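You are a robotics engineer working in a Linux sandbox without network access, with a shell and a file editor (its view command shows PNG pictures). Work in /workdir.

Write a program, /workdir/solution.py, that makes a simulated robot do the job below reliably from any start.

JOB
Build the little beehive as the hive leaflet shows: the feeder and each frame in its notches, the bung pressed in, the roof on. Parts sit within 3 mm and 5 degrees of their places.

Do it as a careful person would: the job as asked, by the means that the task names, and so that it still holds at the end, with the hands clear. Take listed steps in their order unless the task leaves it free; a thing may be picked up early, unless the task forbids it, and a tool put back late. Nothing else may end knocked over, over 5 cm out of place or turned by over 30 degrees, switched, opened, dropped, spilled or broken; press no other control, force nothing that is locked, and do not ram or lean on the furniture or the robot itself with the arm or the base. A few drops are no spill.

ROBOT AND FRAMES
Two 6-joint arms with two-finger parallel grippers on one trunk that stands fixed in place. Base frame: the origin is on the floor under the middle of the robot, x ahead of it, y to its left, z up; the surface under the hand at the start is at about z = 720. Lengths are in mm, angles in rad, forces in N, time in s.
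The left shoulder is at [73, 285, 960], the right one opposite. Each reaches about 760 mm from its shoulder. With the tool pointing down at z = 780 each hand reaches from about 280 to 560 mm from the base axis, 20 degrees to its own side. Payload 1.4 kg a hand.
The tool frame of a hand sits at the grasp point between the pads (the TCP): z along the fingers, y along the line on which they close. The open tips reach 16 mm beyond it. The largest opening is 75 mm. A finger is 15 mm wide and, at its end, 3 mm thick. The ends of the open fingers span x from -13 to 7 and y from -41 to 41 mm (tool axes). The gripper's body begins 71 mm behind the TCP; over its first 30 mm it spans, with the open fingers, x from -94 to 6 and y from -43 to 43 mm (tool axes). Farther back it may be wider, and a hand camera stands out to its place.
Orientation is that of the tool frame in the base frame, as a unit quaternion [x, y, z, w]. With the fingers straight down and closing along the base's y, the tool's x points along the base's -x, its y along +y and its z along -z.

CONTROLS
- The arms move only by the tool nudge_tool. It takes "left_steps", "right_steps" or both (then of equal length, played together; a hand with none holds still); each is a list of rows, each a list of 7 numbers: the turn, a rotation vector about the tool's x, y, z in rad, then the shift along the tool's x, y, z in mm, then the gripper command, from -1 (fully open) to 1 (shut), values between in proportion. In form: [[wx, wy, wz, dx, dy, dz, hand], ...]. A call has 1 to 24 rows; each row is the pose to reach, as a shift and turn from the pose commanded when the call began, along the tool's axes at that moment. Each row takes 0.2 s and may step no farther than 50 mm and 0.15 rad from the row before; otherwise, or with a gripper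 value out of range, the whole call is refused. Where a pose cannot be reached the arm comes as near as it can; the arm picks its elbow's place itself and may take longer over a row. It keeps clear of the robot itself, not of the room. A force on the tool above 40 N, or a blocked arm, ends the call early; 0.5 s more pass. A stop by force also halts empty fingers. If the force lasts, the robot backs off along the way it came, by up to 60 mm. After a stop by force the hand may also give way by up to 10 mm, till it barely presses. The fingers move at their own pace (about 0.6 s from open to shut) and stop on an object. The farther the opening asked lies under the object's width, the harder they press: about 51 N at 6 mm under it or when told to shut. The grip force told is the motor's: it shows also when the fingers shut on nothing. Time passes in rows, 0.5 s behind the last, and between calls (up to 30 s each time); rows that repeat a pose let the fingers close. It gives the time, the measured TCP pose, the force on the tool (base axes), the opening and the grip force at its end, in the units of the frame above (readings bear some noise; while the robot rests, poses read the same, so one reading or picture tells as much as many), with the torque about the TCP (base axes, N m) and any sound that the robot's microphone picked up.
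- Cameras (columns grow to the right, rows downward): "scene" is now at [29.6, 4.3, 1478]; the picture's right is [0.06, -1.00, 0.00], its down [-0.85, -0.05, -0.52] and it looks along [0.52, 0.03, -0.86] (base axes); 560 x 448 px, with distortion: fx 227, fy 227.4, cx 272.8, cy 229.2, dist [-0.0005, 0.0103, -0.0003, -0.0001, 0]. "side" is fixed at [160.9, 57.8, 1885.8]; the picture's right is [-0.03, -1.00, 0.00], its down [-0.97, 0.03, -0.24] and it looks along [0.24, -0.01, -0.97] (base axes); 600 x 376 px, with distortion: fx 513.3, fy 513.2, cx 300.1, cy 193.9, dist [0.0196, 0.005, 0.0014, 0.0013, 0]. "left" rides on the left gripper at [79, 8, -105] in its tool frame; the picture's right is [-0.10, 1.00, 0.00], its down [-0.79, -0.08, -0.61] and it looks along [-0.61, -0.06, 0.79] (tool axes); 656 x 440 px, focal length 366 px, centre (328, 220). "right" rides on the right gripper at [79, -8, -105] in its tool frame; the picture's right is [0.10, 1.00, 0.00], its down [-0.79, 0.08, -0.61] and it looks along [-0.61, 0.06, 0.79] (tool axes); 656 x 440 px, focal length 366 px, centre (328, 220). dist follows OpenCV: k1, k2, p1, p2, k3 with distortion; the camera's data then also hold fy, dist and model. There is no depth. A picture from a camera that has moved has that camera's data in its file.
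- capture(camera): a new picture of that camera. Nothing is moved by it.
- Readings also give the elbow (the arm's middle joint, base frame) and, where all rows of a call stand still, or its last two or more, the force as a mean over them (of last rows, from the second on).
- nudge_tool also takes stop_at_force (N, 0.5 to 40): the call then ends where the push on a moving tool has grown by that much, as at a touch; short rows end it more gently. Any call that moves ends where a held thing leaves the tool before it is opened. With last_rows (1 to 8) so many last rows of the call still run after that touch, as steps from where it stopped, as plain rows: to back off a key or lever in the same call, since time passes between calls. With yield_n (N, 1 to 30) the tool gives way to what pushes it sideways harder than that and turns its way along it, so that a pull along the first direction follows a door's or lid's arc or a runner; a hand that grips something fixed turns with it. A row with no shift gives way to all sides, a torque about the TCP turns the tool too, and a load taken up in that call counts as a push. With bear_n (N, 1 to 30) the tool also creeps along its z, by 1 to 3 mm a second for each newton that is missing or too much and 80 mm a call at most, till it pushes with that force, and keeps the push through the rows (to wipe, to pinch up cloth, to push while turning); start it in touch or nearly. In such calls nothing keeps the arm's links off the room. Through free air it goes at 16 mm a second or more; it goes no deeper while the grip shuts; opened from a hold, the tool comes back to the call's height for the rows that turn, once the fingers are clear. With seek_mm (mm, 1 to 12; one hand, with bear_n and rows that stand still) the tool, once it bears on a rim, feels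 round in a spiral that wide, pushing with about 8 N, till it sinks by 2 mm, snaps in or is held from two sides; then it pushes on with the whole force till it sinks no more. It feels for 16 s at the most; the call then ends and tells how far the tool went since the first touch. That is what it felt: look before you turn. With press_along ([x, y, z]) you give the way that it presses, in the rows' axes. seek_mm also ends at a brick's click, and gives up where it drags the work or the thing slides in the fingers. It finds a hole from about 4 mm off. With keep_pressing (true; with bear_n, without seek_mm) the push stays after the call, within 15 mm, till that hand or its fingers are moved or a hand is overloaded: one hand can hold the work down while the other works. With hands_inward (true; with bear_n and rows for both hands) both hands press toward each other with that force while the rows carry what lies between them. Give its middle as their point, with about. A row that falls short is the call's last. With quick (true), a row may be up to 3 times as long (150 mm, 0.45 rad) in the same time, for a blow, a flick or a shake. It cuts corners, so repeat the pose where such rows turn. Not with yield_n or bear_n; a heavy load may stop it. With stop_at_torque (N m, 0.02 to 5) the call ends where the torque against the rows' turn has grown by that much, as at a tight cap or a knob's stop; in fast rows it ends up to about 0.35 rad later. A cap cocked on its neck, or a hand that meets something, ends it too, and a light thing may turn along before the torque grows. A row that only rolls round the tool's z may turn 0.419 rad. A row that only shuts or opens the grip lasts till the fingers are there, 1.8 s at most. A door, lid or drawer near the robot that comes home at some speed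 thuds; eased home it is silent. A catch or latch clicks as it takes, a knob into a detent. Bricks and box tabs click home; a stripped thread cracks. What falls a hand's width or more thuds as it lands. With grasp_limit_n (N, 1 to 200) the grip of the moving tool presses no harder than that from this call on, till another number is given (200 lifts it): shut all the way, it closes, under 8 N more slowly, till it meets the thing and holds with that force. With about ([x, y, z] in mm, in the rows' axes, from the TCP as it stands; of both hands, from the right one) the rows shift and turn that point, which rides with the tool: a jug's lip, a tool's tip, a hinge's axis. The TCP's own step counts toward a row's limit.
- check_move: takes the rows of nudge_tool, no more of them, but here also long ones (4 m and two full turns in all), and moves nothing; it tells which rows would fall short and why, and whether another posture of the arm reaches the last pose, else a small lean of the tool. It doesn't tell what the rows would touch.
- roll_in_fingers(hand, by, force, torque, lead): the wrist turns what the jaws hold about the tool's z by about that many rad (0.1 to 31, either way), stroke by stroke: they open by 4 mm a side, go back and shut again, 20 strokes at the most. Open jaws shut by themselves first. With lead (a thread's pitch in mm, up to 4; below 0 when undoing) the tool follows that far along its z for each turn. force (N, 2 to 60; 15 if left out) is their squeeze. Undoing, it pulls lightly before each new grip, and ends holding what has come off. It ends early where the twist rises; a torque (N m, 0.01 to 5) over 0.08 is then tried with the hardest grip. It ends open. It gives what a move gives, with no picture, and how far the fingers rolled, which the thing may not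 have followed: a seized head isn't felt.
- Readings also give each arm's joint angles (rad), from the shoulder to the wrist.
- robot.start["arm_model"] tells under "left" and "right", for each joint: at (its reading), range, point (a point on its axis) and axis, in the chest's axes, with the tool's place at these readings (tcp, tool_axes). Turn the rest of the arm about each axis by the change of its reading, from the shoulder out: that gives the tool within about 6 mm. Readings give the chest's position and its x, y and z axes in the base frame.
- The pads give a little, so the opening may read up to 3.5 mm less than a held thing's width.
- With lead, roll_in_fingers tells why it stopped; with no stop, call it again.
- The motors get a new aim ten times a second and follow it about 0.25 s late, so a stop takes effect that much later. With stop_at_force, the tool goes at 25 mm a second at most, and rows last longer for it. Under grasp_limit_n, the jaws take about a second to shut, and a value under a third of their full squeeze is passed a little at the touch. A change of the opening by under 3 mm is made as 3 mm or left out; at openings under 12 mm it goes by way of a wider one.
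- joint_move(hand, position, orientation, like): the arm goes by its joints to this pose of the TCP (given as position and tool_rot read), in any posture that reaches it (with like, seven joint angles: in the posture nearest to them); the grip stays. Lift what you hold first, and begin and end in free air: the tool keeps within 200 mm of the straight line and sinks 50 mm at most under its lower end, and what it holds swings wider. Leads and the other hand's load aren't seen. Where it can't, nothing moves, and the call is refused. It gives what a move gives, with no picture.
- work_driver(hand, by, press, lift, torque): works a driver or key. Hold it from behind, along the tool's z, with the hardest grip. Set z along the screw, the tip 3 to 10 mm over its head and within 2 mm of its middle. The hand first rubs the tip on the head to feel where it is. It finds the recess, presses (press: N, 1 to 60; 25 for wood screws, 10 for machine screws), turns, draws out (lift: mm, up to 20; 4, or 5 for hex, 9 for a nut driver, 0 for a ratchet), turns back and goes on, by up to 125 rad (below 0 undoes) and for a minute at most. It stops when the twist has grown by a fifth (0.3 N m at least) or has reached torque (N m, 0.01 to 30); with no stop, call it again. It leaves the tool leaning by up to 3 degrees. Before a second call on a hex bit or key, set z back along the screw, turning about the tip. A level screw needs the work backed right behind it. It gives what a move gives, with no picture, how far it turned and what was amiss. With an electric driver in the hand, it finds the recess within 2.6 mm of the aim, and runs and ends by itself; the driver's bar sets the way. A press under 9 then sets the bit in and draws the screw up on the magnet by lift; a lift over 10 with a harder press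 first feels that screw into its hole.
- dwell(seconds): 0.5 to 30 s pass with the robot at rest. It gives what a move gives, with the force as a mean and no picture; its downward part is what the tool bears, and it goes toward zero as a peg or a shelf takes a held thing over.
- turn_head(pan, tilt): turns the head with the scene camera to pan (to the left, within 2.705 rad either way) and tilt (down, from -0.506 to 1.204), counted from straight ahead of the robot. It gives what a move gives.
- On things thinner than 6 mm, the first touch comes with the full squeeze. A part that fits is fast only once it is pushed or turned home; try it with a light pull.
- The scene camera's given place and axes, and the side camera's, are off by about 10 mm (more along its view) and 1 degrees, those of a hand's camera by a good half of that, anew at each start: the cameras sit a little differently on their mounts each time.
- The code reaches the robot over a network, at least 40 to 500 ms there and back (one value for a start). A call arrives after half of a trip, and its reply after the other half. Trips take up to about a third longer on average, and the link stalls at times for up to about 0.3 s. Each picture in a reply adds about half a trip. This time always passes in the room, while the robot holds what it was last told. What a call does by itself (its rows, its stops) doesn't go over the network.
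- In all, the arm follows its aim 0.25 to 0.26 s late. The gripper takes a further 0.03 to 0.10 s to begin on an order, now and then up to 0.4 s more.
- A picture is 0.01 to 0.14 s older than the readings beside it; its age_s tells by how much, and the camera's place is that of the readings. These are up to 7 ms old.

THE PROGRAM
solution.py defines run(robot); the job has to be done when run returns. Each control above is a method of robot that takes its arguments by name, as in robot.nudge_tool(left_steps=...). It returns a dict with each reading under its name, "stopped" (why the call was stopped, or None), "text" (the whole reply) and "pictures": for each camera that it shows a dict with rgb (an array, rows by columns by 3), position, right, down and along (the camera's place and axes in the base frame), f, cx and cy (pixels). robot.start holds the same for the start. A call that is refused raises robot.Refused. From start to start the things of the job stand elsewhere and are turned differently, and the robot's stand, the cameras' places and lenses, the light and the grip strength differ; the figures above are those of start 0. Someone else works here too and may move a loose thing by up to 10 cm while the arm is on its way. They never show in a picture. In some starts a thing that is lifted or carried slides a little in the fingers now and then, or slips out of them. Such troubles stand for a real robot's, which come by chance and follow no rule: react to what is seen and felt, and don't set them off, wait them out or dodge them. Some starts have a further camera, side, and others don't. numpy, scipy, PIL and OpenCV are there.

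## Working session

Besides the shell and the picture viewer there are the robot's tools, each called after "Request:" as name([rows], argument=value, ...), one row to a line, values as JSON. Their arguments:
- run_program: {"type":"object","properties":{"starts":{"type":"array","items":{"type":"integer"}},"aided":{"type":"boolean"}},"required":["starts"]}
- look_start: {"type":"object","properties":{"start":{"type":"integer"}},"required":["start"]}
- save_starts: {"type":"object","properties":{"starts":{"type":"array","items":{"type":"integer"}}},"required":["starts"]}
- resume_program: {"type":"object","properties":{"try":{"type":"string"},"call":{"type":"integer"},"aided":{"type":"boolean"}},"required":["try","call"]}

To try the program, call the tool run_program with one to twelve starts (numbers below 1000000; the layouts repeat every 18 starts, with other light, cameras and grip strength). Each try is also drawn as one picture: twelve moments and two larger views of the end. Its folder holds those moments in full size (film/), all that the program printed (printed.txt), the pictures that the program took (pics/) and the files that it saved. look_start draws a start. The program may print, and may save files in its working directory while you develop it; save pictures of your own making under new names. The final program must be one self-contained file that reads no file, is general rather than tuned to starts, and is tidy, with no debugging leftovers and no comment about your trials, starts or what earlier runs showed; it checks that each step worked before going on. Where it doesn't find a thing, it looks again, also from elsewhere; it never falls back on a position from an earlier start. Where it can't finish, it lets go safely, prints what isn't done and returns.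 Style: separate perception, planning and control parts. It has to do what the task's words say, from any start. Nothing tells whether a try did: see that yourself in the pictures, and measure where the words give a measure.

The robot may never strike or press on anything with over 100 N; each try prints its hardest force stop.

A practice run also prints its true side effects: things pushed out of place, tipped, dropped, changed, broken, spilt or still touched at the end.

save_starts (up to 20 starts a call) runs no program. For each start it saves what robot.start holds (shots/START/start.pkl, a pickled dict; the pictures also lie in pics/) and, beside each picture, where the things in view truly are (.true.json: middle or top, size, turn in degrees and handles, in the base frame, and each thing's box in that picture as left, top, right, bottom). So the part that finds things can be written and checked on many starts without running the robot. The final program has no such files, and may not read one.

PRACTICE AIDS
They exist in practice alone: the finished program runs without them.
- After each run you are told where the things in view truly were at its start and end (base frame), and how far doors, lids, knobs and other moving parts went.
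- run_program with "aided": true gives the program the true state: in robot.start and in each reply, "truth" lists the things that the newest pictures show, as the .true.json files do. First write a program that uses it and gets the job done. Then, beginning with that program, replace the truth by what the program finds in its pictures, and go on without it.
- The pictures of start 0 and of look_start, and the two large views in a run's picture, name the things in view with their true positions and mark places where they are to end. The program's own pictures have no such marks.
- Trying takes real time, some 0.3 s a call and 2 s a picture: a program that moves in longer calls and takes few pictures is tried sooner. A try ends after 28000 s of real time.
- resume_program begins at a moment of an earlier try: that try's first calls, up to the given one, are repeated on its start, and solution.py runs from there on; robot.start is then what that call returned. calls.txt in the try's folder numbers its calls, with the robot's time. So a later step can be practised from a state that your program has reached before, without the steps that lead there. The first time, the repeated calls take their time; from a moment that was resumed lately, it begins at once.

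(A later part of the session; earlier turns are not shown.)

```bash
cd /workdir && cat src/j_arms.py src/k_eyes.py src/l_scout.py
```

```text
# ======================================================================================
# Control I: moving the arms and the fingers
# ======================================================================================

MOST_ROWS = 24
EMPTY = 4.0  # fingers that shut to less than this hold nothing
STIFFNESS = np.array([80.0, 80.0, 80.0, 10.0, 10.0, 10.0])  # N m per rad
FRICTION = np.radians([0.15, 0.3, 0.15, 0.2, 0.2, 0.2])  # how far each joint trails its command


class Mishap(Exception):
    """Something did not go as planned; the step is taken up anew from what is then seen."""


class Astray(Mishap):
    """The hive is not where it was believed to be."""


class Adrift(Mishap):
    """It is not known how a held part lies in the fingers."""


def grip_command(width):
    return float(np.clip(1 - 2 * width / OPEN_WIDTH, -1, 1))


class Arms:
    """Sends the arms to true poses. The commands lead the soft joints by what load and friction take away."""

    def __init__(self, robot, world):
        self.robot, self.world = robot, world
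        self.grip, self.snapped = {hand: -1.0 for hand in SIDE}, False
        self._take(robot.start)
        self.aim = {hand: self._aim_at(hand, world.reading[hand]) for hand in SIDE}

    def _take(self, reply):
        self.reply = reply
        self.snapped |= any(sound in reply["text"].partition("heard:")[2] for sound in ("snap", "click"))
        for hand in SIDE:
            self.world.read(hand, pose(reply[f"{hand}_position"], Rotation.from_quat(reply[f"{hand}_tool_rot"]).as_matrix()))
            self.world.width[hand] = float(reply[f"{hand}_width"])

    def _aim_at(self, hand, reading):
        """The pose to command so that the joints come to read so."""
        links = link_poses(shoulder(hand), reading)
        sag = (gravity_torques(links, *self.world.load[hand]) - gravity_torques(links)) / STIFFNESS
        return link_poses(shoulder(hand), np.clip(reading - sag, JOINT_LOW, JOINT_HIGH))[-1]

    def _nudge(self, hand, aims):
        """One call through these aims; gives why it stopped early, or None."""
        twists = [to_twist(inverse(self.aim[hand]) @ aim) for aim in aims]
        rows = [[*map(float, v[3:]), *map(float, v[:3]), self.grip[hand]] for v in twists]
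        try:
            self._take(self.robot.nudge_tool(**{f"{hand}_steps": rows}))
        except self.robot.Refused as refusal:
            raise Mishap(f"a move of the {hand} arm was refused: {refusal}")
        self.aim[hand] = aims[-1]
        return self.reply["stopped"]

    def _play(self, hand, aims, step):
        """Passes through finely spaced aims, `step` mm a row."""
        while len(aims):
            rows, last, k = [], self.aim[hand], 0
            while k < len(aims) and len(rows) < MOST_ROWS:
                ahead = [max(mm / step, degrees / min(7.5, 0.22 * step)) for mm, degrees in
                         (gap(last, aim) for aim in aims[k:k + 40])]
                if ahead[0] > 1:
                    last = blend(last, aims[k], 0.95 / ahead[0])
                else:
                    k += next((n for n, size in enumerate(ahead) if size > 1), len(ahead))
                    last = aims[k - 1]
                rows.append(last)
            aims = aims[k:]
            stopped = self._nudge(hand, rows)
            if stopped:
                return stopped
        return None

    def _follow(self, hand, postures, step, touching=False):
        """Passes through true postures. In free air, where the arm comes to rest also corrects its next commands."""
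        readings = [self.world.reading[hand]] + [self.world.reading_for(hand, q) for q in postures]
        drag = np.clip(readings[-1] - readings[-3:][0], -FRICTION, FRICTION)
        stopped = self._play(hand, [self._aim_at(hand, reading + drag) for reading in readings[1:]], step)
        if stopped or not touching:
            felt = self._aim_at(hand, self.world.reading[hand] + drag)
            self.aim[hand] = blend(self.aim[hand], felt, 0.5 if gap(self.aim[hand], felt)[0] < 5 else 1.0)
        if stopped:
            raise Mishap(f"the {hand} arm was {stopped}")

    def go(self, hand, posture, opening=None):
        """Goes to a posture by a free route; the fingers may change their opening on the way."""
        space = Space.now(self.world, hand)
        route = space.route(self.world.posture(hand), posture, max(self.world.width[hand], opening or 0))
        if route is None:
            raise Mishap(f"no free route for the {hand} arm")
        for number, (a, b) in enumerate(zip(route, route[1:]), 2):
            if opening and number == len(route):
                self.grip[hand] = grip_command(opening)
            self._follow(hand, space.sweep(a, b, 8.0)[1:], 30.0 if space.load else 42.0)
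            if gap(self.world.pose(hand), space.tool(b))[0] > 25:
                raise Mishap(f"the {hand} arm fell short on its route")

    def line(self, hand, tool, step=20.0, touching=False, weight=None):
        """Goes straight to a tool pose. With a weight (kg), the hand first takes so much of its part's weight;
        less than none presses the part down."""
        start = self.world.pose(hand)
        if weight is not None:
            self.world.bear(hand, weight)
        shares = np.linspace(0, 1, 2 + int(max(gap(start, tool)) / 5))[weight is None:]
        postures = joint_angles(self.world.value[hand, "base"], np.array([blend(start, tool, share) for share in shares]))
        self._follow(hand, postures, step, touching)

    def bear(self, hand, weight):
        self.line(hand, self.world.pose(hand), step=12.0, touching=True, weight=weight)

    def stray(self, hand, tool, back, points):
        """How far points that ride with the tool lie from their places at a tool pose: across `back`, and along it."""
        error = apply(self.world.pose(hand), points) - apply(tool, points)
        along = error @ back
        return np.linalg.norm(error - np.outer(along, back), axis=1).max(), along.mean()

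    def line_up(self, hand, tool, back, points, tolerance, tries=4):
        """Goes to a tool pose in free air, over and over till the points lie in line with their places."""
        for _ in range(tries):
            across, along = self.stray(hand, tool, back, points)
            if across < tolerance and abs(along) < 2.5:
                break
            self.line(hand, tool)

    def park(self, hand, others=()):
        posture = parking(self.world, hand, others)
        if travel(self.world.posture(hand), posture) > 40:
            self.go(hand, posture)

    def make_way(self, hand, others):
        """Parks an arm if it is in the way of these postures of the other."""
        space = Space(self.world, OTHER[hand], arm_bodies(self.world, hand))
        if space.clearance(others, OPEN_WIDTH, 60.0).min() < 55:
            self.park(hand, others)

    def fingers(self, hand, width):
        """Sets the opening; 0 shuts the fingers on what lies between them."""
        self.grip[hand] = grip_command(width)
        self._nudge(hand, [self.aim[hand]] * 3)
        for _ in range(3):
            before = self.world.width[hand]
            if abs(before - width) < 2.0 or width == 0 and self.reply[f"{hand}_grasp_force"] > 25:
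                break
            self._nudge(hand, [self.aim[hand]])
            if abs(self.world.width[hand] - before) < 0.4:
                break
# ======================================================================================
# Perception IV: pictures from the hand cameras, and what they tell of known parts
# ======================================================================================

FAIR_FIT, GOOD_FIT, SURE_FIT = 0.55, 0.7, 0.78
LANDMARKS = ("floor", "box", "roof", "stock", "rack")


def arm_doubt(hand):
    """The doubt that what was learnt of an arm is wrong."""
    return [((hand, key), 0.3 * ARM_ERRORS[key]) for key in ("offset", "base")]


class Eyes:
    def __init__(self, robot, world):
        self.robot, self.world = robot, world

    def shoot(self, hand):
        picture = Picture(self.robot.capture(camera=hand)["pictures"][hand])
        self.world.read(hand, picture.told_pose @ inverse(CAMERA_MOUNT[hand]))
        picture.lens = self.world.value[hand, "lens"].copy()
        return picture

    def see_fingers(self, hand, picture):
        """Learns how the camera sits on its hand."""
        match = fit_body(picture, finger_outline(round(self.world.width[hand], 1)), *self.world.in_camera(hand, hand))
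        if match.score > 0.65:
            self.world.take_match(hand, hand, match, picture.lens)

    def see(self, hand, picture, name, need=FAIR_FIT, doubts=()):
        """Fits a part where it is believed to be; tells if it is there, or None where too little of it shows.

        While it fits poorly, ever greater doubts are tried; one that brings a clearly better fit is kept."""
        world, body = self.world, part_of(name).body
        screens = View(world, hand, picture).screens(name)
        best, needed = fit_body(picture, body, *world.in_camera(hand, name), screens), ()
        if best.count < 20:
            return None
        for doubt in doubts:
            if best.score < SURE_FIT:
                match = fit_body(picture, body, *world.in_camera(hand, name, doubt), screens)
                if match.count > 0.6 * best.count and match.score - 6 / match.count > max(best.score, need) + 0.04:
                    best, needed = match, doubt
        if best.score > need:
            for key, covariance in needed:
                world.doubt(key, covariance)
            world.take_match(hand, name, best, picture.lens)
        return bool(best.score > need)

    def see_held(self, hand, picture, name):
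        """Fits a held part, which may have slid between the pads or swung about them."""
        grip = inverse(self.world.value[name])
        little, *more = ([(name, doubt_about(grip, (mm, 0.2 * mm, mm), (0.15 * degrees, degrees, 0.15 * degrees)))]
                         for mm, degrees in ((1, 1.5), (4, 6), (10, 20)))
        self.world.doubt(*little[0])
        if self.world.holder[name] != hand:
            more.insert(1, more[0] + arm_doubt(hand))
        return self.see(hand, picture, name, 0.5, more)

    def see_base(self, hand, picture, name):
        """Fits a part of the hive; the crown lies loose on the box, and the floor on the table."""
        loose = name if name == "crown" else "floor"
        self.world.doubt(loose, spread((0.3, 0.3, 0), (0, 0, 0.1)))
        return self.see(hand, picture, name, FAIR_FIT, [[(loose, spread((4, 4, 0), (0, 0, 1.5)))] + arm_doubt(hand)])

    def see_landmark(self, hand, picture, but=()):
        """Pins the camera's pose down by the large resting part that shows best."""
        view, world = View(self.world, hand, picture), self.world
        sizes = {name: len(Outline(picture, part_of(name).body, view.back @ world.pose(name), view.screens(name)))
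                 for name in LANDMARKS if name in world.holder and name not in but and world.holder[name] not in SIDE}
        for name in sorted(sizes, key=sizes.get, reverse=True)[:2]:
            if sizes[name] > 80 and self.see(hand, picture, name, 0.62, [arm_doubt(hand)] * (sizes[name] > 200)):
                break

    def spot(self, hand, picture, name, zone, need, without=()):
        """Finds a large, level part in one picture, however little is known of the camera's pose."""
        world, known = self.world, name in self.world.holder
        rest = shift(z=world.pose(name)[2, 3] if known else TABLE if name == "floor" else BOARD)
        sightings = search([View(world, hand, picture, without)], name, [rest], *zone, fits=4)
        sightings = [s for s in sightings if not known or gap(s.T, world.pose(name))[1] < 45]
        if not sightings or sightings[0].rating < need:
            return False
        best = sightings[0]
        if not picture.inside(picture.project(apply(best.match.T, part_of(name).body.corners))).mean() > 0.8:
            return False
        if not known:
            level = shift(*best.T[:2, 3]) @ turn("z", yaw_of(best.T)) @ rest
            world.put(name, level, spread((60, 60, 0.3), (0.1, 0.1, 10)))
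        elif without:
            world.doubt(world.root(name), spread((60, 60, 0), (0, 0, 15)))
        world.take_match(hand, name, best.match, picture.lens)
        return True
# ======================================================================================
# Control II: taking the cameras round to find the parts
# ======================================================================================

# Corners of each hand's side of the table, from the middle of the hive's floor.
ZONES = {"left": ((-230, 190), (220, 520)), "right": ((-250, -610), (190, -70))}
HOMES = {"crown": "right", "feeder": "right", "slide": "right", "bung": "right", "box": "left", "roof": "left"}
# Heights on the parts at which another part may come to lie.
TOPS = {"floor": (DECK,), "box": (BOX_HEIGHT,), "rack": (RACK_LEDGE + 10,), "crown": (CROWN_THICKNESS, CROWN_HEIGHT), "roof": (46,)}


def middle_of(world, name):
    return apply(world.pose(name), part_of(name).body.middle)


def around(point, reach):
    return point[:2] - reach, point[:2] + reach


def grid(low, high, z, step=35.0):
    xs, ys = (np.linspace(low[k], high[k], 2 + int((high[k] - low[k]) / step)) for k in (0, 1))
    return np.array([(x, y, z) for x in xs for y in ys])


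def lying_poses(world, name, fallen_at=None):
    """The ways a part may lie: on the table or a board, and after a fall also on the things round that place."""
    levels = {BOARD} if name == "stock" else {TABLE, BOARD}
    for other in world.holder if fallen_at is not None else ():
        body, T = part_of(other).body, world.pose(other)
        if other != name and body.distance(apply(inverse(T), np.array([[*fallen_at[:2], T[2, 3]]])), 99.0)[0] < 80:
            levels |= {8 * round((T[2, 3] + z) / 8) for z in TOPS.get(other.split()[0], ())}
    return [shift(z=z) @ rest for rest in part_of(name).rests for z in sorted(levels)]


def stands_out(sightings, lead):
    """Whether the best sighting fits well, and better by so much than any other guess."""
    rivals = [s.weight for s in sightings if s.differs(sightings[0])]
    return bool(sightings) and sightings[0].rating > 0.58 and sightings[0].weight > max(rivals + [0]) + max(lead, 3)


class Scout:
    def __init__(self, world, arms, eyes):
        self.world, self.arms, self.eyes = world, arms, eyes
        self.last_seen, self.last_rest, self.fallen = {}, {}, {}

    def place_camera(self, hand, wish):
        posture = viewpoint(self.world, hand, wish)
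        if posture is None:
            raise Mishap(f"the {hand} camera has no place to look from")
        self.arms.go(hand, posture, None if self.world.held(hand) else OPEN_WIDTH)

    def view_of(self, hand, wish):
        self.place_camera(hand, wish)
        picture = self.eyes.shoot(hand)
        self.eyes.see_landmark(hand, picture, wish.subjects)
        return View(self.world, hand, picture)

    def zone(self, hand):
        return [self.world.pose("floor")[:2, 3] + corner for corner in ZONES[hand]]

    def anchor(self, hand):
        """Finds the hive's floor, and learns from it how the hand and its camera truly stand."""
        world, known = self.world, "floor" in self.world.holder
        for k, guess in enumerate(((480, 20), (590, 0), (390, 20), (480, -60), (590, 70), (500, 120), (500, -120))):
            middle = world.pose("floor")[:2, 3] - (20, 0) if known else np.array(guess)
            points = grid(middle - (130, 170), middle + (130, 170), TABLE + DECK)
            self.place_camera(hand, Wish(points, 400, (0.45 + 0.1 * k, -0.2 * SIDE[hand], -1), ["floor"]))
            picture = self.eyes.shoot(hand)
            self.eyes.see_fingers(hand, picture)
            zone = around(middle, 90) if known else ((300, -200), (720, 200))
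            if self.eyes.spot(hand, picture, "floor", zone, max(0.66 - 0.03 * k - 0.1 * known, 0.5)):
                return
        raise Mishap("the hive's floor is not to be seen")

    def find_hive(self, hand):
        """Finds the hive anew, by the uppermost of its large parts."""
        world, pile = self.world, self.world.pile("floor")
        top = [name for name in ("floor", "box", "crown") if name in pile][-1]
        middle = middle_of(world, top)
        for lean in (0.0, 0.4, -0.4):
            self.place_camera(hand, Wish(grid(*around(middle, 160), middle[2]), 420, (0.5, lean, -1), pile))
            picture = self.eyes.shoot(hand)
            self.eyes.see_landmark(hand, picture, pile)
            if self.eyes.spot(hand, picture, top, around(middle, 130), 0.58, pile):
                return
        raise Mishap("the hive is not to be seen")

    def open_table(self, zone):
        """Points just over the table, where a part could lie."""
        points = grid(*zone, BOARD + 8)
        return points[distances(points, scenery(self.world), 5.0) > 0]

    def next_view(self, hand, zone, views):
        """A view of that stretch of the zone which the views so far have shown least."""
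        points = self.open_table(zone)
        shown = np.reshape([view.shows(points) & (np.linalg.norm(points - view.eye, axis=1) < 600) for view in views],
                           (len(views), len(points)))
        weights = np.exp(-((points[:, None] - points) ** 2).sum(2) / (2 * 120.0 ** 2)) * 0.15 ** shown.sum(0)
        k = weights.sum(1).argmax()
        earlier = [unit(points[k] - view.eye) for view, showed in zip(views, shown[:, k]) if showed]
        slant = np.clip((points[k, 0] - 250) / 500, 0.1, 0.7)
        return self.view_of(hand, Wish(points, 370, (slant, 0, -1), (), earlier, np.sqrt(weights[k]) * weights[k] ** 0.3))

    def tour(self, hand, views, share):
        """Adds views of a hand's side of the table till they show so much of it."""
        zone, views = self.zone(hand), list(views)
        points = self.open_table(zone)
        while len(views) < 2 or len(views) < 5 and np.any([view.shows(points) for view in views], 0).mean() < share:
            views.append(self.next_view(hand, zone, views))
        return views

    def sight(self, name, views, zone, guesses=()):
        rests = lying_poses(self.world, name, self.fallen.get(name))
        return self.believe(name, search(views, name, rests, *zone, guesses))

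    def believe(self, name, sightings):
        """Believes the best of a part's sightings, if it is any good; gives them all."""
        self.world.forget(name)
        if sightings and sightings[0].rating > 0.5:
            best = sightings[0]
            doubt = best.covariance + doubt_about(part_of(name).body.middle, 2.5, 0.8)
            self.world.put(name, inverse(self.world.pose("floor")) @ best.T, doubt, on="floor")
        return sightings

    def settle(self, name, hand, views, zone, sightings):
        """Looks from ever new places till one sighting of a part stands out; tells if one does."""
        world, views, sights = self.world, list(views), []
        for _ in range(7):
            if stands_out(sightings, 15 - 4 * len(sights)):
                return True
            if name in world.holder and len(sights) < (4 if sightings[0].rating > 0.58 else 1):
                views.append(self.view_of(hand, Wish.of(world, name, 170 + part_of(name).body.radius, (1, 0, -1), sights)))
                sights.append(unit(middle_of(world, name) - views[-1].eye))
            else:
                zone, sights = self.zone(hand), []
                views.append(self.next_view(hand, zone, views))
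            sightings = self.sight(name, views[-7:], zone, [s.T for s in sightings[:3]])
        world.forget(name)
        return False

    def lose(self, name, fallen=False):
        self.last_seen[name] = middle_of(self.world, name)
        self.fallen[name] = self.last_seen[name] if fallen else None
        self.world.forget(name)

    def find(self, name):
        """Looks for a part round where it was last seen, then all over the table."""
        home = HOMES.get(name, "right")
        places = [(hand, self.zone(hand)) for hand in (home, OTHER[home])]
        if name in self.last_seen:
            point = self.last_seen[name]
            places.insert(0, ("left" if point[1] > 0 else "right", around(point, 140)))
        seat = SEATS[name]
        guesses = [self.last_rest[name]] if name in self.last_rest else []
        guesses += [self.world.pose(seat.base) @ seat.place] if self.fallen.get(name) is not None else []
        for hand, zone in places:
            self.arms.park(OTHER[hand])
            views = [self.next_view(hand, zone, [])]
            views.append(self.next_view(hand, zone, views))
            if self.settle(name, hand, views, zone, self.sight(name, views, zone, guesses)):
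                return
        raise Mishap(f"the {name} is not to be seen")

    def find_rack(self):
        """Finds the rack with its frames; gives the views of that side of the table."""
        world, zone = self.world, self.zone("right")
        middle = world.pose("floor")[:2, 3] + (-100, -300)
        points = np.vstack([grid(middle - (100, 160), middle + (100, 160), z, 50) for z in (BOARD, BOARD + 85)])
        for lean in (0.0, 0.4, -0.4):
            picture = self.view_of("right", Wish(points, 370, (0.6, lean, -0.8))).picture
            if self.eyes.spot("right", picture, "stock", zone, FAIR_FIT):
                break
        views = self.tour("right", [View(world, "right", picture)], 0.93)
        sightings = self.sight("stock", views, zone, [world.pose("stock")] if "stock" in world.holder else [])
        if not self.settle("stock", "right", views, zone, sightings):
            raise Mishap("the rack of frames is not to be seen")
        world.put("rack", pose(), spread(0.3, 0.05), on="stock")
        world.forget("stock")
        for name, y in zip(FRAMES, NOTCHES):
            world.put(name, shift(0, y, RACK_LEDGE), spread((1.5, 0.7, 0.3), 0.7), on="rack", holder="rack")
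        return views

    def survey(self):
        """Finds the floor, the rack and as many of the parts as show."""
        world = self.world
        for hand in SIDE:
            self.arms.park(hand)
        self.anchor("left")
        self.view_of("left", Wish(apply(world.pose("floor"), PARTS["floor"].body.corners), 300, (0.7, -0.3, -0.7)))
        views = {"left": self.tour("left", [], 0.8)}
        self.arms.park("left")
        self.anchor("right")
        views["right"] = self.find_rack()
        hung = {"feeder": [world.pose("rack") @ shift(0, NOTCHES[5], RACK_LEDGE)]}
        found = {name: self.sight(name, views[hand], self.zone(hand), hung.get(name, ())) for name, hand in HOMES.items()}
        world.surveyed = True
        for name, hand in HOMES.items():
            if not stands_out(found[name], 15):
                self.arms.park(OTHER[hand])
                self.settle(name, hand, views[hand], self.zone(hand), found[name])
        return True
```

```bash
cd /workdir && cat src/m_hands.py src/n_job.py
```

```text
# ======================================================================================
# Control III: taking, passing on and fitting parts
# ======================================================================================

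FINGERTIPS = np.array([(x, y, 15.0) for x in (-10, 5) for y in (-15, 15)])
BLOCKED = 4.5  # mm that a hand stays behind its goal when something is in its way
TOUCH = 0.15  # kg with which a part is held against its seat
PRESSES = (1.2, 2.0, 2.5, 3.0, 3.4, 3.7)  # kg with which a tight part is pressed home


class Handler:
    def __init__(self, world, arms, eyes, scout):
        self.world, self.arms, self.eyes, self.scout = world, arms, eyes, scout
        self.failed_grasps = collections.defaultdict(list)

    def go_to(self, hand, tool, opening=None):
        posture, margin = Space.now(self.world, hand).solve(tool)
        if margin < -0.05:
            raise Mishap(f"the {hand} arm cannot reach its goal")
        self.arms.go(hand, posture, opening)

    def tool_for(self, name, T):
        """The pose of the hand that brings its part to T."""
        return T @ inverse(self.world.value[name])

    def back_off(self, hand):
        self.arms.line(hand, self.world.pose(hand) @ shift(z=-APPROACH))

    # ---- taking

    def confirm(self, hand, name):
        """Looks at a part once more before it is taken; tells if it still lies where it was believed to."""
        world, before = self.world, self.world.pose(name)
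        picture = self.eyes.shoot(hand)
        self.eyes.see_landmark(hand, picture, [name])
        if world.holder[name] in SIDE:
            if not self.eyes.see_held(hand, picture, name):
                raise Mishap(f"the {name} is not seen in the other hand")
            return True
        world.doubt(name, doubt_about(part_of(name).body.middle, 1.5, 1.0))
        if not self.eyes.see(hand, picture, name, GOOD_FIT, [[(name, lying_doubt(part_of(name), before, 6, 5))]]):
            views, zone = [View(world, hand, picture)], around(middle_of(world, name), 130)
            sightings = search(views, name, lying_poses(world, name), *zone, [before])
            if not sightings or sightings[0].rating < 0.5 or offset_of(name, sightings[0].T, before) > 6:
                self.scout.lose(name)
                self.scout.believe(name, sightings)
                self.scout.settle(name, hand, views, zone, sightings)
                return False
            self.eyes.see(hand, picture, name, 0.45)
        return offset_of(name, world.pose(name), before) < 12

    def take(self, hand, name, grasp):
        """Grips a part; tells if it did, or if the part was found elsewhere and a new plan is needed."""
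        world, arms, giver = self.world, self.arms, self.world.holder[name]
        self.go_to(hand, world.pose(name) @ grasp.coming @ shift(z=-APPROACH), grasp.opening)
        if abs(world.width[hand] - grasp.opening) > 2.5:
            arms.fingers(hand, grasp.opening)
        if not self.confirm(hand, name):
            return False
        self.failed_grasps[name].append((hand, grasp))
        tool = world.pose(name) @ grasp.coming
        back = -tool[:3, 2]
        arms.line_up(hand, tool @ shift(z=-min(grasp.depth + 4, APPROACH - 6)), back, FINGERTIPS, 2.0)
        for left in np.arange(0, grasp.depth - 5, 16)[::-1]:
            arms.line(hand, tool @ shift(z=-left), step=7.0, touching=True)
            if arms.stray(hand, tool, back, FINGERTIPS)[1] > left + BLOCKED + 1:
                self.back_off(hand)
                raise Mishap(f"the {hand} fingers met something on their way to the {name}")
        arms.line_up(hand, tool, back, FINGERTIPS, 2.0, tries=2)
        arms.fingers(hand, 0)
        if grasp.askew:
            world.put(name, world.pose(name) @ turn("z", grasp.askew), doubt_about(grasp.T, 6, 3))
        if not -4.5 < world.width[hand] - grasp.width < 3.5:
            arms.fingers(hand, grasp.opening)
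            self.back_off(hand)
            world.doubt(name, doubt_about(grasp.T, 5, 5))
            raise Mishap(f"the {hand} fingers did not close on the {name} as they should")
        self.failed_grasps[name].pop()
        if giver in SIDE:
            arms.bear(giver, 0.0)
        else:
            self.scout.last_rest[name] = world.pose(name)
        world.hand_to(name, hand, doubt_about(grasp.T, (0.7, 4, 0.7), (4, 1.5, 4)))
        world.take_fact(hand, name, inverse(grasp.T), doubt_about(grasp.T, (20, 0.7, 20), (1, 20, 1)))
        if giver in SIDE:
            arms.bear(hand, part_of(name).mass)
            arms.fingers(giver, min(world.width[giver] + 20, OPEN_WIDTH))
            self.back_off(giver)
        return True

    def check_load(self, hand, base=None):
        """Feels and looks how the held part lies in the fingers now, and where its base is; tells which was seen."""
        name = self.world.held(hand)
        if self.world.width[hand] < EMPTY:
            raise Mishap(f"the {name} has slipped out of the {hand} hand")
        picture = self.eyes.shoot(hand)
        return base and self.eyes.see_base(hand, picture, base), self.eyes.see_held(hand, picture, name)

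    def lift(self, hand, rise):
        """Takes the held part's weight and moves it by `rise`, out from among the things round it."""
        mass = part_of(self.world.held(hand)).mass
        self.arms.line(hand, pose(rise) @ self.world.pose(hand), step=14.0, weight=mass)
        self.check_load(hand)

    # ---- letting go

    def release(self, hand, opening, holder, doubt):
        world = self.world
        self.arms.bear(hand, 0.0)
        world.hand_to(world.held(hand), holder, doubt)
        self.arms.fingers(hand, opening)
        world.strain(hand, False)
        self.back_off(hand)

    def set_down(self, hand, grasp, stop):
        """Puts the held part down on the way, to be taken anew."""
        name = self.world.held(hand)
        self.go_to(hand, self.tool_for(name, stop.clear))
        self.check_load(hand)
        self.arms.line(hand, self.tool_for(name, shift(z=8) @ stop.T))
        self.arms.line(hand, self.tool_for(name, shift(z=-2) @ stop.T), step=5.0, touching=True)
        self.arms.bear(hand, -TOUCH)
        self.release(hand, grasp.opening, None, doubt_about(part_of(name).body.middle, 2, 2))

    # ---- fitting

    def post_watcher(self, hand, name, tools):
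        """Sets the free hand's camera where it sees the held part and its seat together; tells if it could."""
        world, seat, watcher = self.world, SEATS[name], OTHER[hand]
        body, place = part_of(name).body, world.pose(seat.base) @ seat.place
        corners = itertools.product(*np.c_[body.low, body.high][:2], (seat.watched - 25, seat.watched + 40))
        postures = Space(world, hand, ()).solve(np.array(tools))[0]
        wish = Wish(apply(place, np.array(list(corners))), 150 + body.radius, (0.7, 0.5 * SIDE[hand], -0.6),
                    world.pile("floor") + [name], avoid=[body for q in postures for body in arm_bodies(world, hand, q)])
        try:
            self.scout.place_camera(watcher, wish)
        except Mishap:
            return False
        return True

    def look_at_seat(self, hand, watched):
        name = self.world.held(hand)
        base = SEATS[name].base
        seen = [self.check_load(hand, base)]
        if watched:
            picture = self.eyes.shoot(OTHER[hand])
            seen.append((self.eyes.see_base(OTHER[hand], picture, base), self.eyes.see_held(OTHER[hand], picture, name)))
        base_seen, part_seen = zip(*seen)
        if False in base_seen and not any(base_seen):
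            raise Astray(f"the {base} is not where it was")
        if False in part_seen and not any(part_seen):
            raise Adrift(f"the {name} is not seen in the {hand} hand")

    def feel_way_in(self, hand, tools, points):
        """Moves through tool poses that may bring a touch; tells if nothing blocked the way."""
        for tool in tools:
            self.arms.line(hand, tool, step=6.0, touching=True)
            if self.arms.stray(hand, tool, UP, points)[1] > BLOCKED + 2 * (tool is tools[-1]):
                return False
        return True

    def press_home(self, hand):
        """Presses the held part down ever harder; tells if it was heard to snap in."""
        for weight in PRESSES:
            if not self.arms.snapped and np.linalg.norm(self.arms.reply[f"{hand}_force"]) < 35:
                self.arms.bear(hand, -weight)
        self.arms.bear(hand, -TOUCH)
        return self.arms.snapped

    def install(self, hand, grasp, stop):
        """Brings the held part into its place and lets it go there; tells if the other hand's camera watched."""
        world, arms, name = self.world, self.arms, self.world.held(hand)
        seat, part = SEATS[name], part_of(name)
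        facing = inverse(world.pose(seat.base) @ seat.place) @ stop.T

        def tool(offset):
            return self.tool_for(name, world.pose(seat.base) @ seat.place @ offset @ facing)

        def corners():
            return apply(world.value[name], part.body.corners)

        def sits(across, height):
            self.look_at_seat(hand, watched)
            return np.all(np.less(misfit(world, name), (across, height)))

        self.go_to(hand, tool(seat.hover))
        watched = self.post_watcher(hand, name, [tool(pose()), tool(pose()) @ shift(z=-APPROACH - 15), tool(seat.hover)])
        self.look_at_seat(hand, watched)
        arms.line_up(hand, tool(seat.hover), UP, corners(), 3.5)
        arms.snapped = False
        for _ in range(8):
            world.strain(hand, False)
            arms.line(hand, tool(seat.entry), step=14.0, weight=part.mass)
            self.look_at_seat(hand, watched)
            arms.line_up(hand, tool(seat.entry), UP, corners(), seat.play)
            if not self.feel_way_in(hand, [tool(step) for step in seat.steps], corners()):
                continue
            arms.bear(hand, -TOUCH)
            world.strain(hand, True)
            if sits(2.5, seat.tight + 2) and self.press_home(hand) if seat.tight else sits(2.0, 2.5):
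                self.release(hand, grasp.opening, seat.base, doubt_about(part.body.middle, 1.2, 1.0))
                return watched
        world.strain(hand, False)
        arms.line(hand, tool(seat.entry), step=14.0, weight=part.mass)
        arms.line(hand, tool(seat.hover))
        raise Mishap(f"the {name} did not go into its place")
# ======================================================================================
# The job
# ======================================================================================

MOST_MISHAPS, MOST_STEPS = 6, 24
SEATED = 2.6  # mm within which a part counts as in its place


class Builder:
    def __init__(self, robot):
        self.world = World()
        self.arms, self.eyes = Arms(robot, self.world), Eyes(robot, self.world)
        self.scout = Scout(self.world, self.arms, self.eyes)
        self.handler = Handler(self.world, self.arms, self.eyes, self.scout)

    def advance(self, name):
        """Plans the part's way from where it is now, and does the next thing on it; tells if that was the last."""
        world, handler = self.world, self.handler
        if name not in world.holder:
            self.scout.find(name)
            if max(misfit(world, name)) < 2 * SEATED and not SEATS[name].tight:
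                world.hand_to(name, SEATS[name].base, spread(1, 0.5))
                return self.inspect(name, HOMES.get(name, "right"))
        legs = plan_legs(world, name, handler.failed_grasps[name])
        if legs is None:
            if world.holder[name] in SIDE:
                raise Adrift(f"the {name} cannot be brought to its place as it is held")
            self.scout.lose(name)
            raise Mishap(f"the {name} is out of reach")
        hand, grasp, start, end = legs[0]
        tools = np.array([start.T, end.T, end.clear]) @ grasp.T
        self.arms.make_way(OTHER[hand], Space(world, hand, ()).solve(np.vstack([tools, tools @ shift(z=-APPROACH)]))[0])
        if world.holder[name] != hand:
            if handler.take(hand, name, grasp):
                handler.lift(hand, start.clear[:3, 3] - start.T[:3, 3])
        elif len(legs) == 1:
            return self.inspect(name, hand, handler.install(hand, grasp, end))
        elif end.in_air:
            handler.go_to(hand, end.T @ grasp.T)
            handler.check_load(hand)
            if handler.take(legs[1].hand, name, legs[1].grasp):
                handler.check_load(legs[1].hand)
        else:
            handler.set_down(hand, grasp, end)
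        return False

    def inspect(self, name, hand, watched=False):
        """Tells if a part is seen to sit in its place; in doubt, it is looked at from further places."""
        world = self.world

        def look(hand):
            picture = self.eyes.shoot(hand)
            self.eyes.see_base(hand, picture, SEATS[name].base)
            return self.eyes.see(hand, picture, name, doubts=[[(name, doubt_about(part_of(name).body.middle, 4, 4))]])

        seen = [look(hand), watched and look(OTHER[hand])]
        for lean in (0.5, -0.5):
            if not any(seen) or max(misfit(world, name)) > SEATED - 0.5:
                direction = (1, lean, -0.6 if name in ("box", "slide", "crown", "roof") else -2)
                self.scout.place_camera(hand, Wish.of(world, name, 170 + part_of(name).body.radius, direction))
                seen.append(look(hand))
        if not any(seen):
            self.scout.lose(name, fallen=True)
            raise Mishap(f"the {name} is not seen in its place")
        return max(misfit(world, name)) < SEATED

    def put_away(self, hand):
        """Lays the held part down gently."""
        leg = plan_put_away(self.world, self.world.held(hand))
        if leg is None:
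            raise Mishap(f"there is no room to lay the {self.world.held(hand)} down")
        self.arms.park(OTHER[hand])
        self.handler.set_down(hand, leg.grasp, leg.end)

    def recover(self, mishap):
        """Brings the beliefs in line with what went wrong, and the arms into free air."""
        world = self.world
        for hand in SIDE:
            world.strain(hand, False)
            if world.held(hand):
                self.arms.fingers(hand, 0)
                if world.width[hand] < EMPTY:
                    self.scout.lose(world.held(hand), fallen=True)
                    world.bear(hand, 0.0)
        free, busy = sorted(SIDE, key=lambda hand: bool(world.held(hand)))
        self.arms.park(free)
        if isinstance(mishap, Astray) or not world.held(busy):
            self.arms.park(busy)
        if isinstance(mishap, Astray):
            self.scout.find_hive(free)
        elif isinstance(mishap, Adrift) and world.held(busy):
            name = world.held(busy)
            self.put_away(busy)
            self.scout.lose(name)

    def keep_at(self, step):
        """Repeats a step till it tells that it is done, and recovers from its mishaps; tells if it got done."""
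        mishaps, pending = 0, None
        for _ in range(MOST_STEPS):
            try:
                if pending:
                    self.recover(pending)
                pending = None
                if step():
                    return True
            except Mishap as mishap:
                print(f"Trouble: {mishap}.")
                mishaps, pending = mishaps + 1, mishap
                if mishaps == MOST_MISHAPS:
                    break
        return False

    def fit(self, name):
        if not self.keep_at(lambda: self.advance(name)):
            return False
        base = SEATS[name].base
        return base != "crown" or max(misfit(self.world, base)) < SEATED or self.fit(base)

    def build(self):
        """Goes through the leaflet; gives the parts that were not fitted."""
        left = list(SEATS)
        if self.keep_at(self.scout.survey):
            while left and self.fit(left[0]):
                left.pop(0)
        return left

    def withdraw(self):
        """Lays down whatever is still held, and takes the hands clear."""
        for hand in SIDE:
            if self.world.held(hand):
                self.put_away(hand)
        for hand in SIDE:
            self.arms.park(hand)
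        return True


def run(robot):
    builder = Builder(robot)
    left = builder.build()
    if not builder.keep_at(builder.withdraw):
        print("The hands could not be taken clear.")
    print("Not fitted: " + ", ".join(left) + "." if left else "The hive is built.")
```

```bash
cd /workdir && cat dev_rec.py dev_seed.py mock.py why.py ed.py; cat v/config.py
```

```text
# ---- development only: records every picture with the belief before it, and logs the steps
import pickle, time as _time, resource, traceback
_LOG=open('log.txt','w'); _TR=open('trace.txt','w'); _N=[0]; _T0=_time.time(); _R=[None]; _CALLS=[]
np.set_printoptions(precision=1,suppress=True,linewidth=200)
DEG=np.array([1,1,1,57.3,57.3,57.3])
_print=print
def log(*a): _print(*a,file=_LOG,flush=True)
def print(*a): log('PRINT',*a); _print(*a)
class _Rec:
    def __init__(s,r): s.r=r; s.start=r.start; s.calls=0; s.t=0; s.Refused=r.Refused; _R[0]=s; s.cmd={h:pose(r.start[h+'_position'],Rotation.from_quat(r.start[h+'_tool_rot']).as_matrix()) for h in SIDE}
    def capture(s,**k):
        s.calls+=1; s.last=s.r.capture(**k); return s.last
    def __getattr__(s,n):
        def f(**k):
            s.calls+=1; r=getattr(s.r,n)(**k); s.t=r.get('t',s.t)
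            extra=[l for l in r['text'].split('\n') if not l.startswith(('t:','left','right','chest','head')) and l.strip()]
            extra=[l[:130] for l in extra if not l.startswith('stopped')]
            if r.get('stopped') or extra: log('  NOTE',s.calls,(r['stopped'] or '')[:130],extra,r['left_force'],r['right_force'])
            for h in SIDE:
                if h+'_steps' in k:
                    M=pose(r[h+'_position'],Rotation.from_quat(r[h+'_tool_rot']).as_matrix()); v=k[h+'_steps'][-1]
                    s.cmd[h]=s.cmd[h]@from_twist(np.r_[v[3:6],v[:3]]) if not r.get('stopped') else M
                    C=s.cmd[h]; w=s.world; _CALLS.append((s.calls,h,C,M,w.held(h),w.load[h],np.array(r[h+'_force']),np.array(r[h+'_wrist_torque'])))
                    _print(s.calls,h[0],len(k[h+'_steps']),'t%.1f'%s.t,M[:3,3],'lead',C[:3,3]-M[:3,3],np.degrees(Rotation.from_matrix(C[:3,:3]@M[:3,:3].T).as_rotvec()),'F',np.array(r[h+'_force']),'w',r[h+'_width'],r[h+'_grasp_force'],'STOP'*bool(r.get('stopped')),file=_TR,flush=True)
            return r
        return f
def _wrap(c,n,post):
    f=getattr(c,n)
    def g(self,*a,**k):
        r=f(self,*a,**k); post(self,r,*a,**k); return r
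    setattr(c,n,g)
def _shot(self,p,hand):
    _N[0]+=1; r=self.robot.last; d=dict(r['pictures'][hand]); d['rgb']=cv2.imencode('.png',d['rgb'])[1]
    pickle.dump(dict(hand=hand,world=self.world.__dict__,data=d,truth=r.get('truth')),open('s%03d.pkl'%_N[0],'wb'))
    log('shot',_N[0],hand,'call',self.robot.calls,'t %.0f real %.0f cpu %.0f mem %d'%(self.robot.t,_time.time()-_T0,_time.process_time(),resource.getrusage(0).ru_maxrss/1000))
_wrap(Eyes,'shoot',_shot)
_wrap(Builder,'__init__',lambda s,r,robot: setattr(robot,'world',s.world))
_fit=fit_body; _M=[]
def fit_body(p,b,T,*a,**k): m=_fit(p,b,T,*a,**k); _M.append((m,T)); del _M[:-4]; return m
_see=Eyes.see
def _see2(s,h,p,n,*a,**k):
    _M.clear(); r=_see(s,h,p,n,*a,**k); m,T=max(_M,key=lambda x:x[0].score-.04*(x is not _M[0]))
    log('   see',n,r,'/'.join('%.2f'%x[0].score for x in _M),'n%d'%m.count,to_twist(inverse(T)@m.T)*DEG); return r
Eyes.see=_see2
_wrap(Eyes,'spot',lambda s,r,h,p,n,*a: log('   spot',n,r))
_search=search
def search(views,n,*a,**k):
    R=_search(views,n,*a,**k); log('  search',n,*['%.2f:%.0f(%d,%d,%d|%d/%d)'%(x.rating,x.weight,*apply(x.T,part_of(n).body.middle),yaw_of(x.T),tilt_of(x.T)) for x in R[:1]+[x for x in R if x.differs(R[0])][:2]]); return R
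_pl=plan_legs
def plan_legs(w,n,*a,**k):
    L=_pl(w,n,*a,**k); log('PLAN',n,L and ['%s%s w%d t%d a%d @%s'%(l.hand[0],'~'*l.end.in_air,l.grasp.width,tilt_of(l.end.T@l.grasp.T@DOWN),l.grasp.askew,(l.grasp.T@shift(z=8))[:3,3].round()) for l in L]); return L
_wrap(Arms,'fingers',lambda s,r,h,w,**k: log('  fingers',h,'%.0f'%w,s.world.width[h],s.reply[h+'_grasp_force'],s.reply[h+'_force']))
_wrap(Arms,'line_up',lambda s,r,h,T,b,P,*a,**k: log('  line_up',np.array(s.stray(h,T,b,P)),'call',s.robot.calls))
_wrap(Arms,'go',lambda s,r,h,q,*a: log('  go',h,s.world.pose(h)[:3,3],'call',s.robot.calls))
_wrap(Arms,'bear',lambda s,r,h,kg: log('  bear',kg,s.world.pose(h)[:3,3],s.reply[h+'_force'],'call',s.robot.calls))
_wrap(Handler,'feel_way_in',lambda s,r,h,T,P: log('  feel',r,np.array(s.arms.stray(h,T[-1],UP,P)),s.arms.reply[h+'_force'],'call',s.arms.robot.calls))
_mis=misfit
def misfit(w,n):
    r=_mis(w,n); T,C=w.relative(SEATS[n].base,n); log('  misfit',n,np.array(r),'sd',np.sqrt(np.diag(C))*DEG,T[:3,3]); return r
_run=run
def run(robot):
    try: _run(_Rec(robot))
    except Exception: log(traceback.format_exc()); _print('CRASH')
    pickle.dump(_CALLS,open('calls.pkl','wb'))
# ---- development only (aided runs): seeds the parts from the truth, and fits only some of them
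_TRUE=pickle.load(open('/workdir/v/truth18.pkl','rb')); _CFG={}; exec(open('/workdir/v/config.py').read(),_CFG)
def _layout(start):
    T={t['name']:np.array(t['middle'] if 'middle' in t else t['centre'],float) for t in start['truth']}
    key={'hive box':'box','hive roof':'roof','crown board':'crown','syrup feeder':'feeder','cork bung':'bung'}
    return int(np.argmin([sum(np.linalg.norm(T[k]-apply(P[n],PARTS[n].body.middle)) for k,n in key.items() if k in T) for P in _TRUE]))
_survey=Scout.survey
def _seeded(s):
    i=_layout(_R[0].start); P=_TRUE[i]; w=s.world; todo=_CFG['TODO'].get(i); log('LAYOUT',i,todo)
    for k in list(SEATS):
        if todo and k not in todo: del SEATS[k]
    if i in _CFG['SURVEY']: return _survey(s)
    for h in SIDE: s.arms.park(h)
    w.put('floor',P['floor'],spread((3,3,.3),(.1,.1,1)))
    for n in ('rack','box','roof','crown','feeder','slide','bung'): w.put(n,P[n],doubt_about(PARTS[n].body.middle,3,1 if n=='rack' else 2.5))
    for n,y in zip(FRAMES,NOTCHES): w.put(n,shift(0,y,RACK_LEDGE),spread((1.5,.7,.3),.7),on='rack',holder='rack')
    w.surveyed=True
    s.anchor('right'); s.view_of('right',Wish(apply(P['rack'],PARTS['stock'].body.corners),370,(.6,0,-.8))); s.arms.park('right')
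    s.anchor('left'); s.view_of('left',Wish(apply(P['box'],PARTS['box'].body.corners),350,(.6,0,-.8))); return True
Scout.survey=_seeded
# offline logic test: kinematic robot, perception faked from the truth.  mock.py layout[,..] [parts..]
import sys,os,pickle,time,glob,traceback
for f in sorted(glob.glob('/workdir/src/*.py')): exec(compile(open(f).read(),f,'exec'))
np.set_printoptions(precision=1,suppress=True,linewidth=200)
TRUE=pickle.load(open('/workdir/v/truth18.pkl','rb')); VERB=os.environ.get('V')
def say(*a):
    if VERB: print('   ',*a,flush=True)
class Mock:
    class Refused(Exception): pass
    def __init__(s,i):
        s.rng=r=np.random.default_rng(i); s.P={k:v.copy() for k,v in TRUE[i%18].items() if k!='stock'}; s.t=0; s.calls=0
        for n in s.P:   # rest on whatever is below
            if n in('slide','roof','crown','feeder','bung','box') and not (n=='feeder' and s.P[n][2,3]>803):
                low=apply(s.P[n],part_of(n).body.corners)[:,2].min(); s.P[n][2,3]+=max(0,720-low)
        s.off={h:r.normal(size=6)*np.radians([1,1,1.2,1.8,1.8,1.8]) for h in SIDE}; s.base={h:shoulder(h)@from_twist(r.normal(size=6)*[4,4,3,.006,.006,.006]) for h in SIDE}
        s.mount={h:CAMERA_MOUNT[h]@from_twist(r.normal(size=6)*[3,3,3,.008,.008,.008]) for h in SIDE}
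        s.told={'left':shift(274,13,984)@DOWN,'right':shift(286,-270,1022)@DOWN}; s.cmd=dict(s.told); s.w={h:75.0 for h in SIDE}; s.hold={}; s.hits={}
        s.start=s.reply(None)
    def links(s,h,told=None):
        q=joint_angles(shoulder(h),s.told[h] if told is None else told)
        return link_poses(s.base[h],q+s.off[h]+FLEX*gravity_torques(link_poses(shoulder(h),q),*(s.world.load[h] if hasattr(s,'world') else ())))
    def reply(s,stopped):
        r=dict(t=s.t,stopped=stopped,text='',pictures={})
        for h in SIDE: r.update({h+'_position':s.told[h][:3,3].copy(),h+'_tool_rot':Rotation.from_matrix(s.told[h][:3,:3]).as_quat(),h+'_width':s.w[h],h+'_force':[0,0,0],h+'_grasp_force':50.0*(h in s.hold)})
        return r
    def extent(s,h,T):
        back,front=-9,5; pts=np.array([(x,y,z) for x,z in ((0,13),(0,8),(-8,6),(3,4),(-8,0)) for y in np.arange(-s.w[h]/2-.01,s.w[h]/2+.2,.2)]); best=None
        for n,P in s.P.items():
            if n in('rack','floor'): continue
            loc=apply(inverse(P)@T,pts); ins=np.min([so.depth(loc) for so in part_of(n).body.solids],0)<0
            if ins.any() and (best is None or ins.sum()>best[0]): best=(ins.sum(),n,pts[ins,1].min(),pts[ins,1].max())
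        return best
    def nudge_tool(s,left_steps=None,right_steps=None,**o):
        s.calls+=1; h='left' if left_steps else 'right'; rows=left_steps or right_steps; C=s.cmd[h]; last=pose(); stopped=None
        assert 1<=len(rows)<=24
        for v in rows:
            D=from_twist(np.r_[v[3:6],v[:3]]); mm,deg=gap(last,D); assert mm<=50 and deg<=8.59,(mm,deg); last=D; s.t+=.2
            q=joint_angles(shoulder(h),C@D); qc=np.clip(q,JOINT_LOW,JOINT_HIGH); T=link_poses(shoulder(h),qc)[-1]; s.cmd[h]=T
            if gap(T,C@D)[0]>8: s.hits['limit '+h]=round(max(s.hits.get('limit '+h,0),gap(T,C@D)[0]))
            qe=qc; ld=s.world.load[h]
            for _ in range(4 if ld else 0): LL=link_poses(shoulder(h),qe); qe=qc+(gravity_torques(LL,*ld)-gravity_torques(LL))/STIFFNESS
            T=link_poses(shoulder(h),qe+s.rng.normal(size=6)*.0007-np.clip(qe-joint_angles(shoulder(h),s.told[h]),-FRICTION,FRICTION))[-1]
            L=s.links(h,T); held=s.hold.get(h,(None,))[0]; both=held and s.hold.get(OTHER[h],(None,))[0]==held
            if held and not both:
                P=L[-1]@s.hold[h][1]; pts=apply(P,part_of(held).skin); old=apply(s.P[held],part_of(held).skin)
                seat=SEATS.get(held); floor=719.5
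                if seat:
                    S=s.P[seat.base]@seat.place; e=apply(P,part_of(held).body.middle)-apply(S,part_of(held).body.middle)
                    if np.hypot(*e[:2])<6: floor=apply(S,part_of(held).skin)[:,2].min()-.3
                if pts[:,2].min()<floor and pts[:,2].min()<old[:,2].min():
                    k=np.clip((old[:,2].min()-floor)/(old[:,2].min()-pts[:,2].min()),0,1); T=blend(s.told[h],T,k); L=s.links(h,T); P=L[-1]@s.hold[h][1]; stopped='touch' if o else None
                s.P[held]=P
                for n,Q in s.P.items():
                    if n!=held and not(held=='roof' and n not in('floor','rack')) and not(held=='bung' and n=='crown'):
                        d=distances(pts,[(part_of(n).body,Q)],5.0).min()
                        if d<-3.1: s.hits[f'{held}>{n}']=round(min(s.hits.get(f'{held}>{n}',0),d),1)
            s.told[h]=T
            balls=arm_balls(round(s.w[h])); pts=np.einsum('nij,nj->ni',L[balls[:,0].astype(int)][:,:3,:3],balls[:,1:4])+L[balls[:,0].astype(int)][:,:3,3]
            Lo=s.links(OTHER[h])
            for n,B in [(n,[(part_of(n).body,Q)]) for n,Q in s.P.items() if n!=held]+[('table',[(TABLE_TOP,pose())]),('around',[(SURROUNDINGS,s.P['floor'])]),('arm',[(gripper_body(round(s.w[OTHER[h]])),Lo[-1])]+[(b,Lo[k]) for k,b in LINK_BODIES])]:
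                d=(distances(pts,B,balls[:,4]+5)-balls[:,4]).min()
                if d<-1 and n!='bung': s.hits[f'{h[0]}>{n}']=round(min(s.hits.get(f'{h[0]}>{n}',0),d),1); say('HIT',h,n,d,'call',s.calls,[f.name for f in traceback.extract_stack()[2:-3]])
            want=(1-v[6])*37.5
            if want>s.w[h]+1:
                s.hold.pop(h,None); s.w[h]=want
            elif h not in s.hold and want<s.w[h]-1:
                e=s.extent(h,L[-1])
                if e and want<e[3]-e[2]:
                    G=inverse(L[-1])@s.P[e[1]]; k=np.argmax(np.abs(G[1,:3])); ax=G[:3,k]*np.sign(G[1,k])
                    if e[1]!='bung': G=from_twist(np.r_[0,0,0,np.cross(ax,Y)])@G
                    G=shift(y=-(e[2]+e[3])/2)@G; s.hold[h]=(e[1],G); s.P[e[1]]=L[-1]@G; s.w[h]=75.; e2=s.extent(h,L[-1]); s.w[h]=e2[3]-e2[2] if e2 and e2[1]==e[1] else e[3]-e[2]
                else: s.w[h]=want
            if stopped: break
        s.t+=.7
        return s.reply(stopped)
    def capture(s,camera):
        s.calls+=1; C=s.told[camera]@CAMERA_MOUNT[camera]
        return dict(pictures={camera:dict(rgb=np.zeros((440,656,3),np.uint8),f=366,cx=328,cy=220,position=C[:3,3],right=C[:3,0],down=C[:3,1],along=C[:3,2],
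            true=(inverse(s.links(camera)[-1]@s.mount[camera]),{k:v.copy() for k,v in s.P.items()},inverse(s.mount[camera])))})
_init=Picture.__init__
def init(s,d): _init(s,d); s.true=d['true']
Picture.__init__=init
def candidates(p,body):
    back,P,tool=p.true
    return [back@T@A for n,T in {**P,'stock':P['rack']}.items() if part_of(n).body is body for A in part_of(n).alike] or [tool]
def fit_body(p,body,T,cov,screens=()):
    G=min(candidates(p,body),key=lambda G:gap(G,T)[0]+2*gap(G,T)[1]); o=Outline(p,body,T,screens); v=to_twist(inverse(T)@G)
    if len(o)<8: return Match(T)
    if v@np.linalg.solve(cov+spread(.7,.3),v)>40: return Match(T,np.zeros((10,10)),np.zeros(10),.3,len(o),0)
    o=Outline(p,body,G,screens); J=o.jacobian(G)[1]; hits=np.bincount(body.edge[o.index])[body.edge[o.index]]; w=.6/(.5+.08*hits); e=np.random.normal(size=len(o))*.4
    return Match(G,J.T@(J*w[:,None]),J.T@(w*e),.85,len(o),1)
def search(views,name,rests,low,high,guesses=(),fits=6):
    out=[]; part=part_of(name)
    for n in views[-1].picture.true[1]:
        if part_of(n) is not part_of('rack' if name=='stock' else name): continue
        best=max(views,key=lambda v:len(Outline(v.picture,part.body,v.picture.true[0]@v.picture.true[1][n],v.arms))); G=best.picture.true[0]@views[-1].picture.true[1][n]
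        m=fit_body(best.picture,part.body,G,spread(1,1),best.arms); T=best.camera@G
        if m.count>25 and (np.array(low)-90<T[:2,3]).all() and (T[:2,3]<np.array(high)+90).all() and not is_taken(views[0].world,name,T):
            x=Sighting(name,T,doubt_about(part.body.middle,1.5,1)); x.hits,x.count,x.match=.85*m.count,m.count,m; out.append(x)
    return out
_plan=plan_legs
def plan_legs(w,n,*a,**k):
    t=time.time(); L=_plan(w,n,*a,**k); txt=L and ' '.join('%s%s(w%d t%d%s)'%(l.hand[0],'~'*l.end.in_air,l.grasp.width,tilt_of(l.end.T@l.grasp.T@DOWN),' a%d'%l.grasp.askew if l.grasp.askew else '') for l in L)
    say('PLAN',n,txt,'%.1fs'%(time.time()-t)); PL.setdefault(n,txt); return L
_bi=Builder.__init__
def bi(s,r): _bi(s,r); r.world=s.world
Builder.__init__=bi
_print=print; MSG=[]
def print(*a,**k):
    if VERB: _print(*a,**k)
    elif not k: MSG.append(' '.join(map(str,a)))
Handler.press_home=lambda s,h: (s.arms.line(h,shift(z=-2)@s.world.pose(h),touching=True),True)[1]
if os.environ.get('PRE'): exec(open(os.environ['PRE']).read())
if __name__=='__main__':
    if sys.argv[2:]:
        for k in list(SEATS):
            if k not in sys.argv[2:]: del SEATS[k]
    for i in map(int,sys.argv[1].split(',')):
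        PL={}; MSG.clear(); np.random.seed(i); m=Mock(i); t=time.time()
        try: run(m)
        except Exception: _print(traceback.format_exc())
        bad={n:round(float(e)) for n,se in SEATS.items() if (e:=offset_of(n,m.P[n],m.P[se.base]@se.place))>3}
        _print(f'== {i} sim {m.t:.0f} cpu {time.time()-t:.0f} calls {m.calls} bad {bad} hits',{k:float(v) for k,v in m.hits.items()},'\n   ',{k:v for k,v in PL.items() if v is None or ') ' in v or ' a' in v or os.environ.get('ALL')},'\n   ',list(dict.fromkeys(MSG)),flush=True)
# why.py layout part : which grasps are reachable at the start, and what blocks them
from reach import *
i,name=int(sys.argv[1]),sys.argv[2]; w=world_for(i,name); part=part_of(name); T=w.pose(name); print(T.round(2)); print('in rack',(inverse(w.pose('rack'))@T)[:3,3], apply(inverse(w.pose('rack'))@T,part.body.corners).min(0), apply(inverse(w.pose('rack'))@T,part.body.corners).max(0))
B={n:[(part_of(n).body,w.pose(n))] for n in w.holder}; B['trunk']=[(TRUNK,pose())]; B['table']=[(TABLE_TOP,pose())]; B['around']=[(SURROUNDINGS,w.pose('floor'))]
rows=[]
for h in SIDE:
    sp=Space(w,h,())
    for k,g in enumerate(part.grasps):
        q,m=sp.solve(np.array([T@g.T@shift(z=-d) for d in (0,10,22,36,APPROACH)]))
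        if m.min()>0:
            c={n:Space(w,h,b).clearance(q,g.opening,8.).min() for n,b in B.items()}
            rows.append((min(c.values()),h,k,g.width,round(float(m.min()),2),(g.T@shift(z=8))[:3,3].round(),(T@g.T)[:3,2].round(2),{n:round(float(v),1) for n,v in c.items() if v<6}))
for r in sorted(rows,key=lambda r:-r[0])[:int(sys.argv[3]) if sys.argv[3:] else 8]: print(*r[1:])
t=time.time(); L=plan_legs(w,name); print(L and [(l.hand,l.grasp.width,l.end.in_air) for l in L],time.time()-t)
def edit(p,*pairs):
    p='/workdir/src/'+p if '/' not in p else p
    s=open(p).read()
    for a,b in pairs:
        assert s.count(a)==1,(p,a,s.count(a)); s=s.replace(a,b)
    open(p,'w').write(s)
def between(p,start,end,new):
    p='/workdir/src/'+p if '/' not in p else p
    s=open(p).read(); a=s.index(start); b=s.index(end,a) if end else len(s); open(p,'w').write(s[:a]+new+s[b:])
TODO={0:['box','slide'],11:['box','slide'],3:['box','crown','bung','roof'],7:['box','crown','bung','roof'],9:['box','feeder','frame 1','frame 2'],16:['roof'],1:['bung']}
SURVEY=set()
PEEK={16:['roof'],1:['bung']}
```

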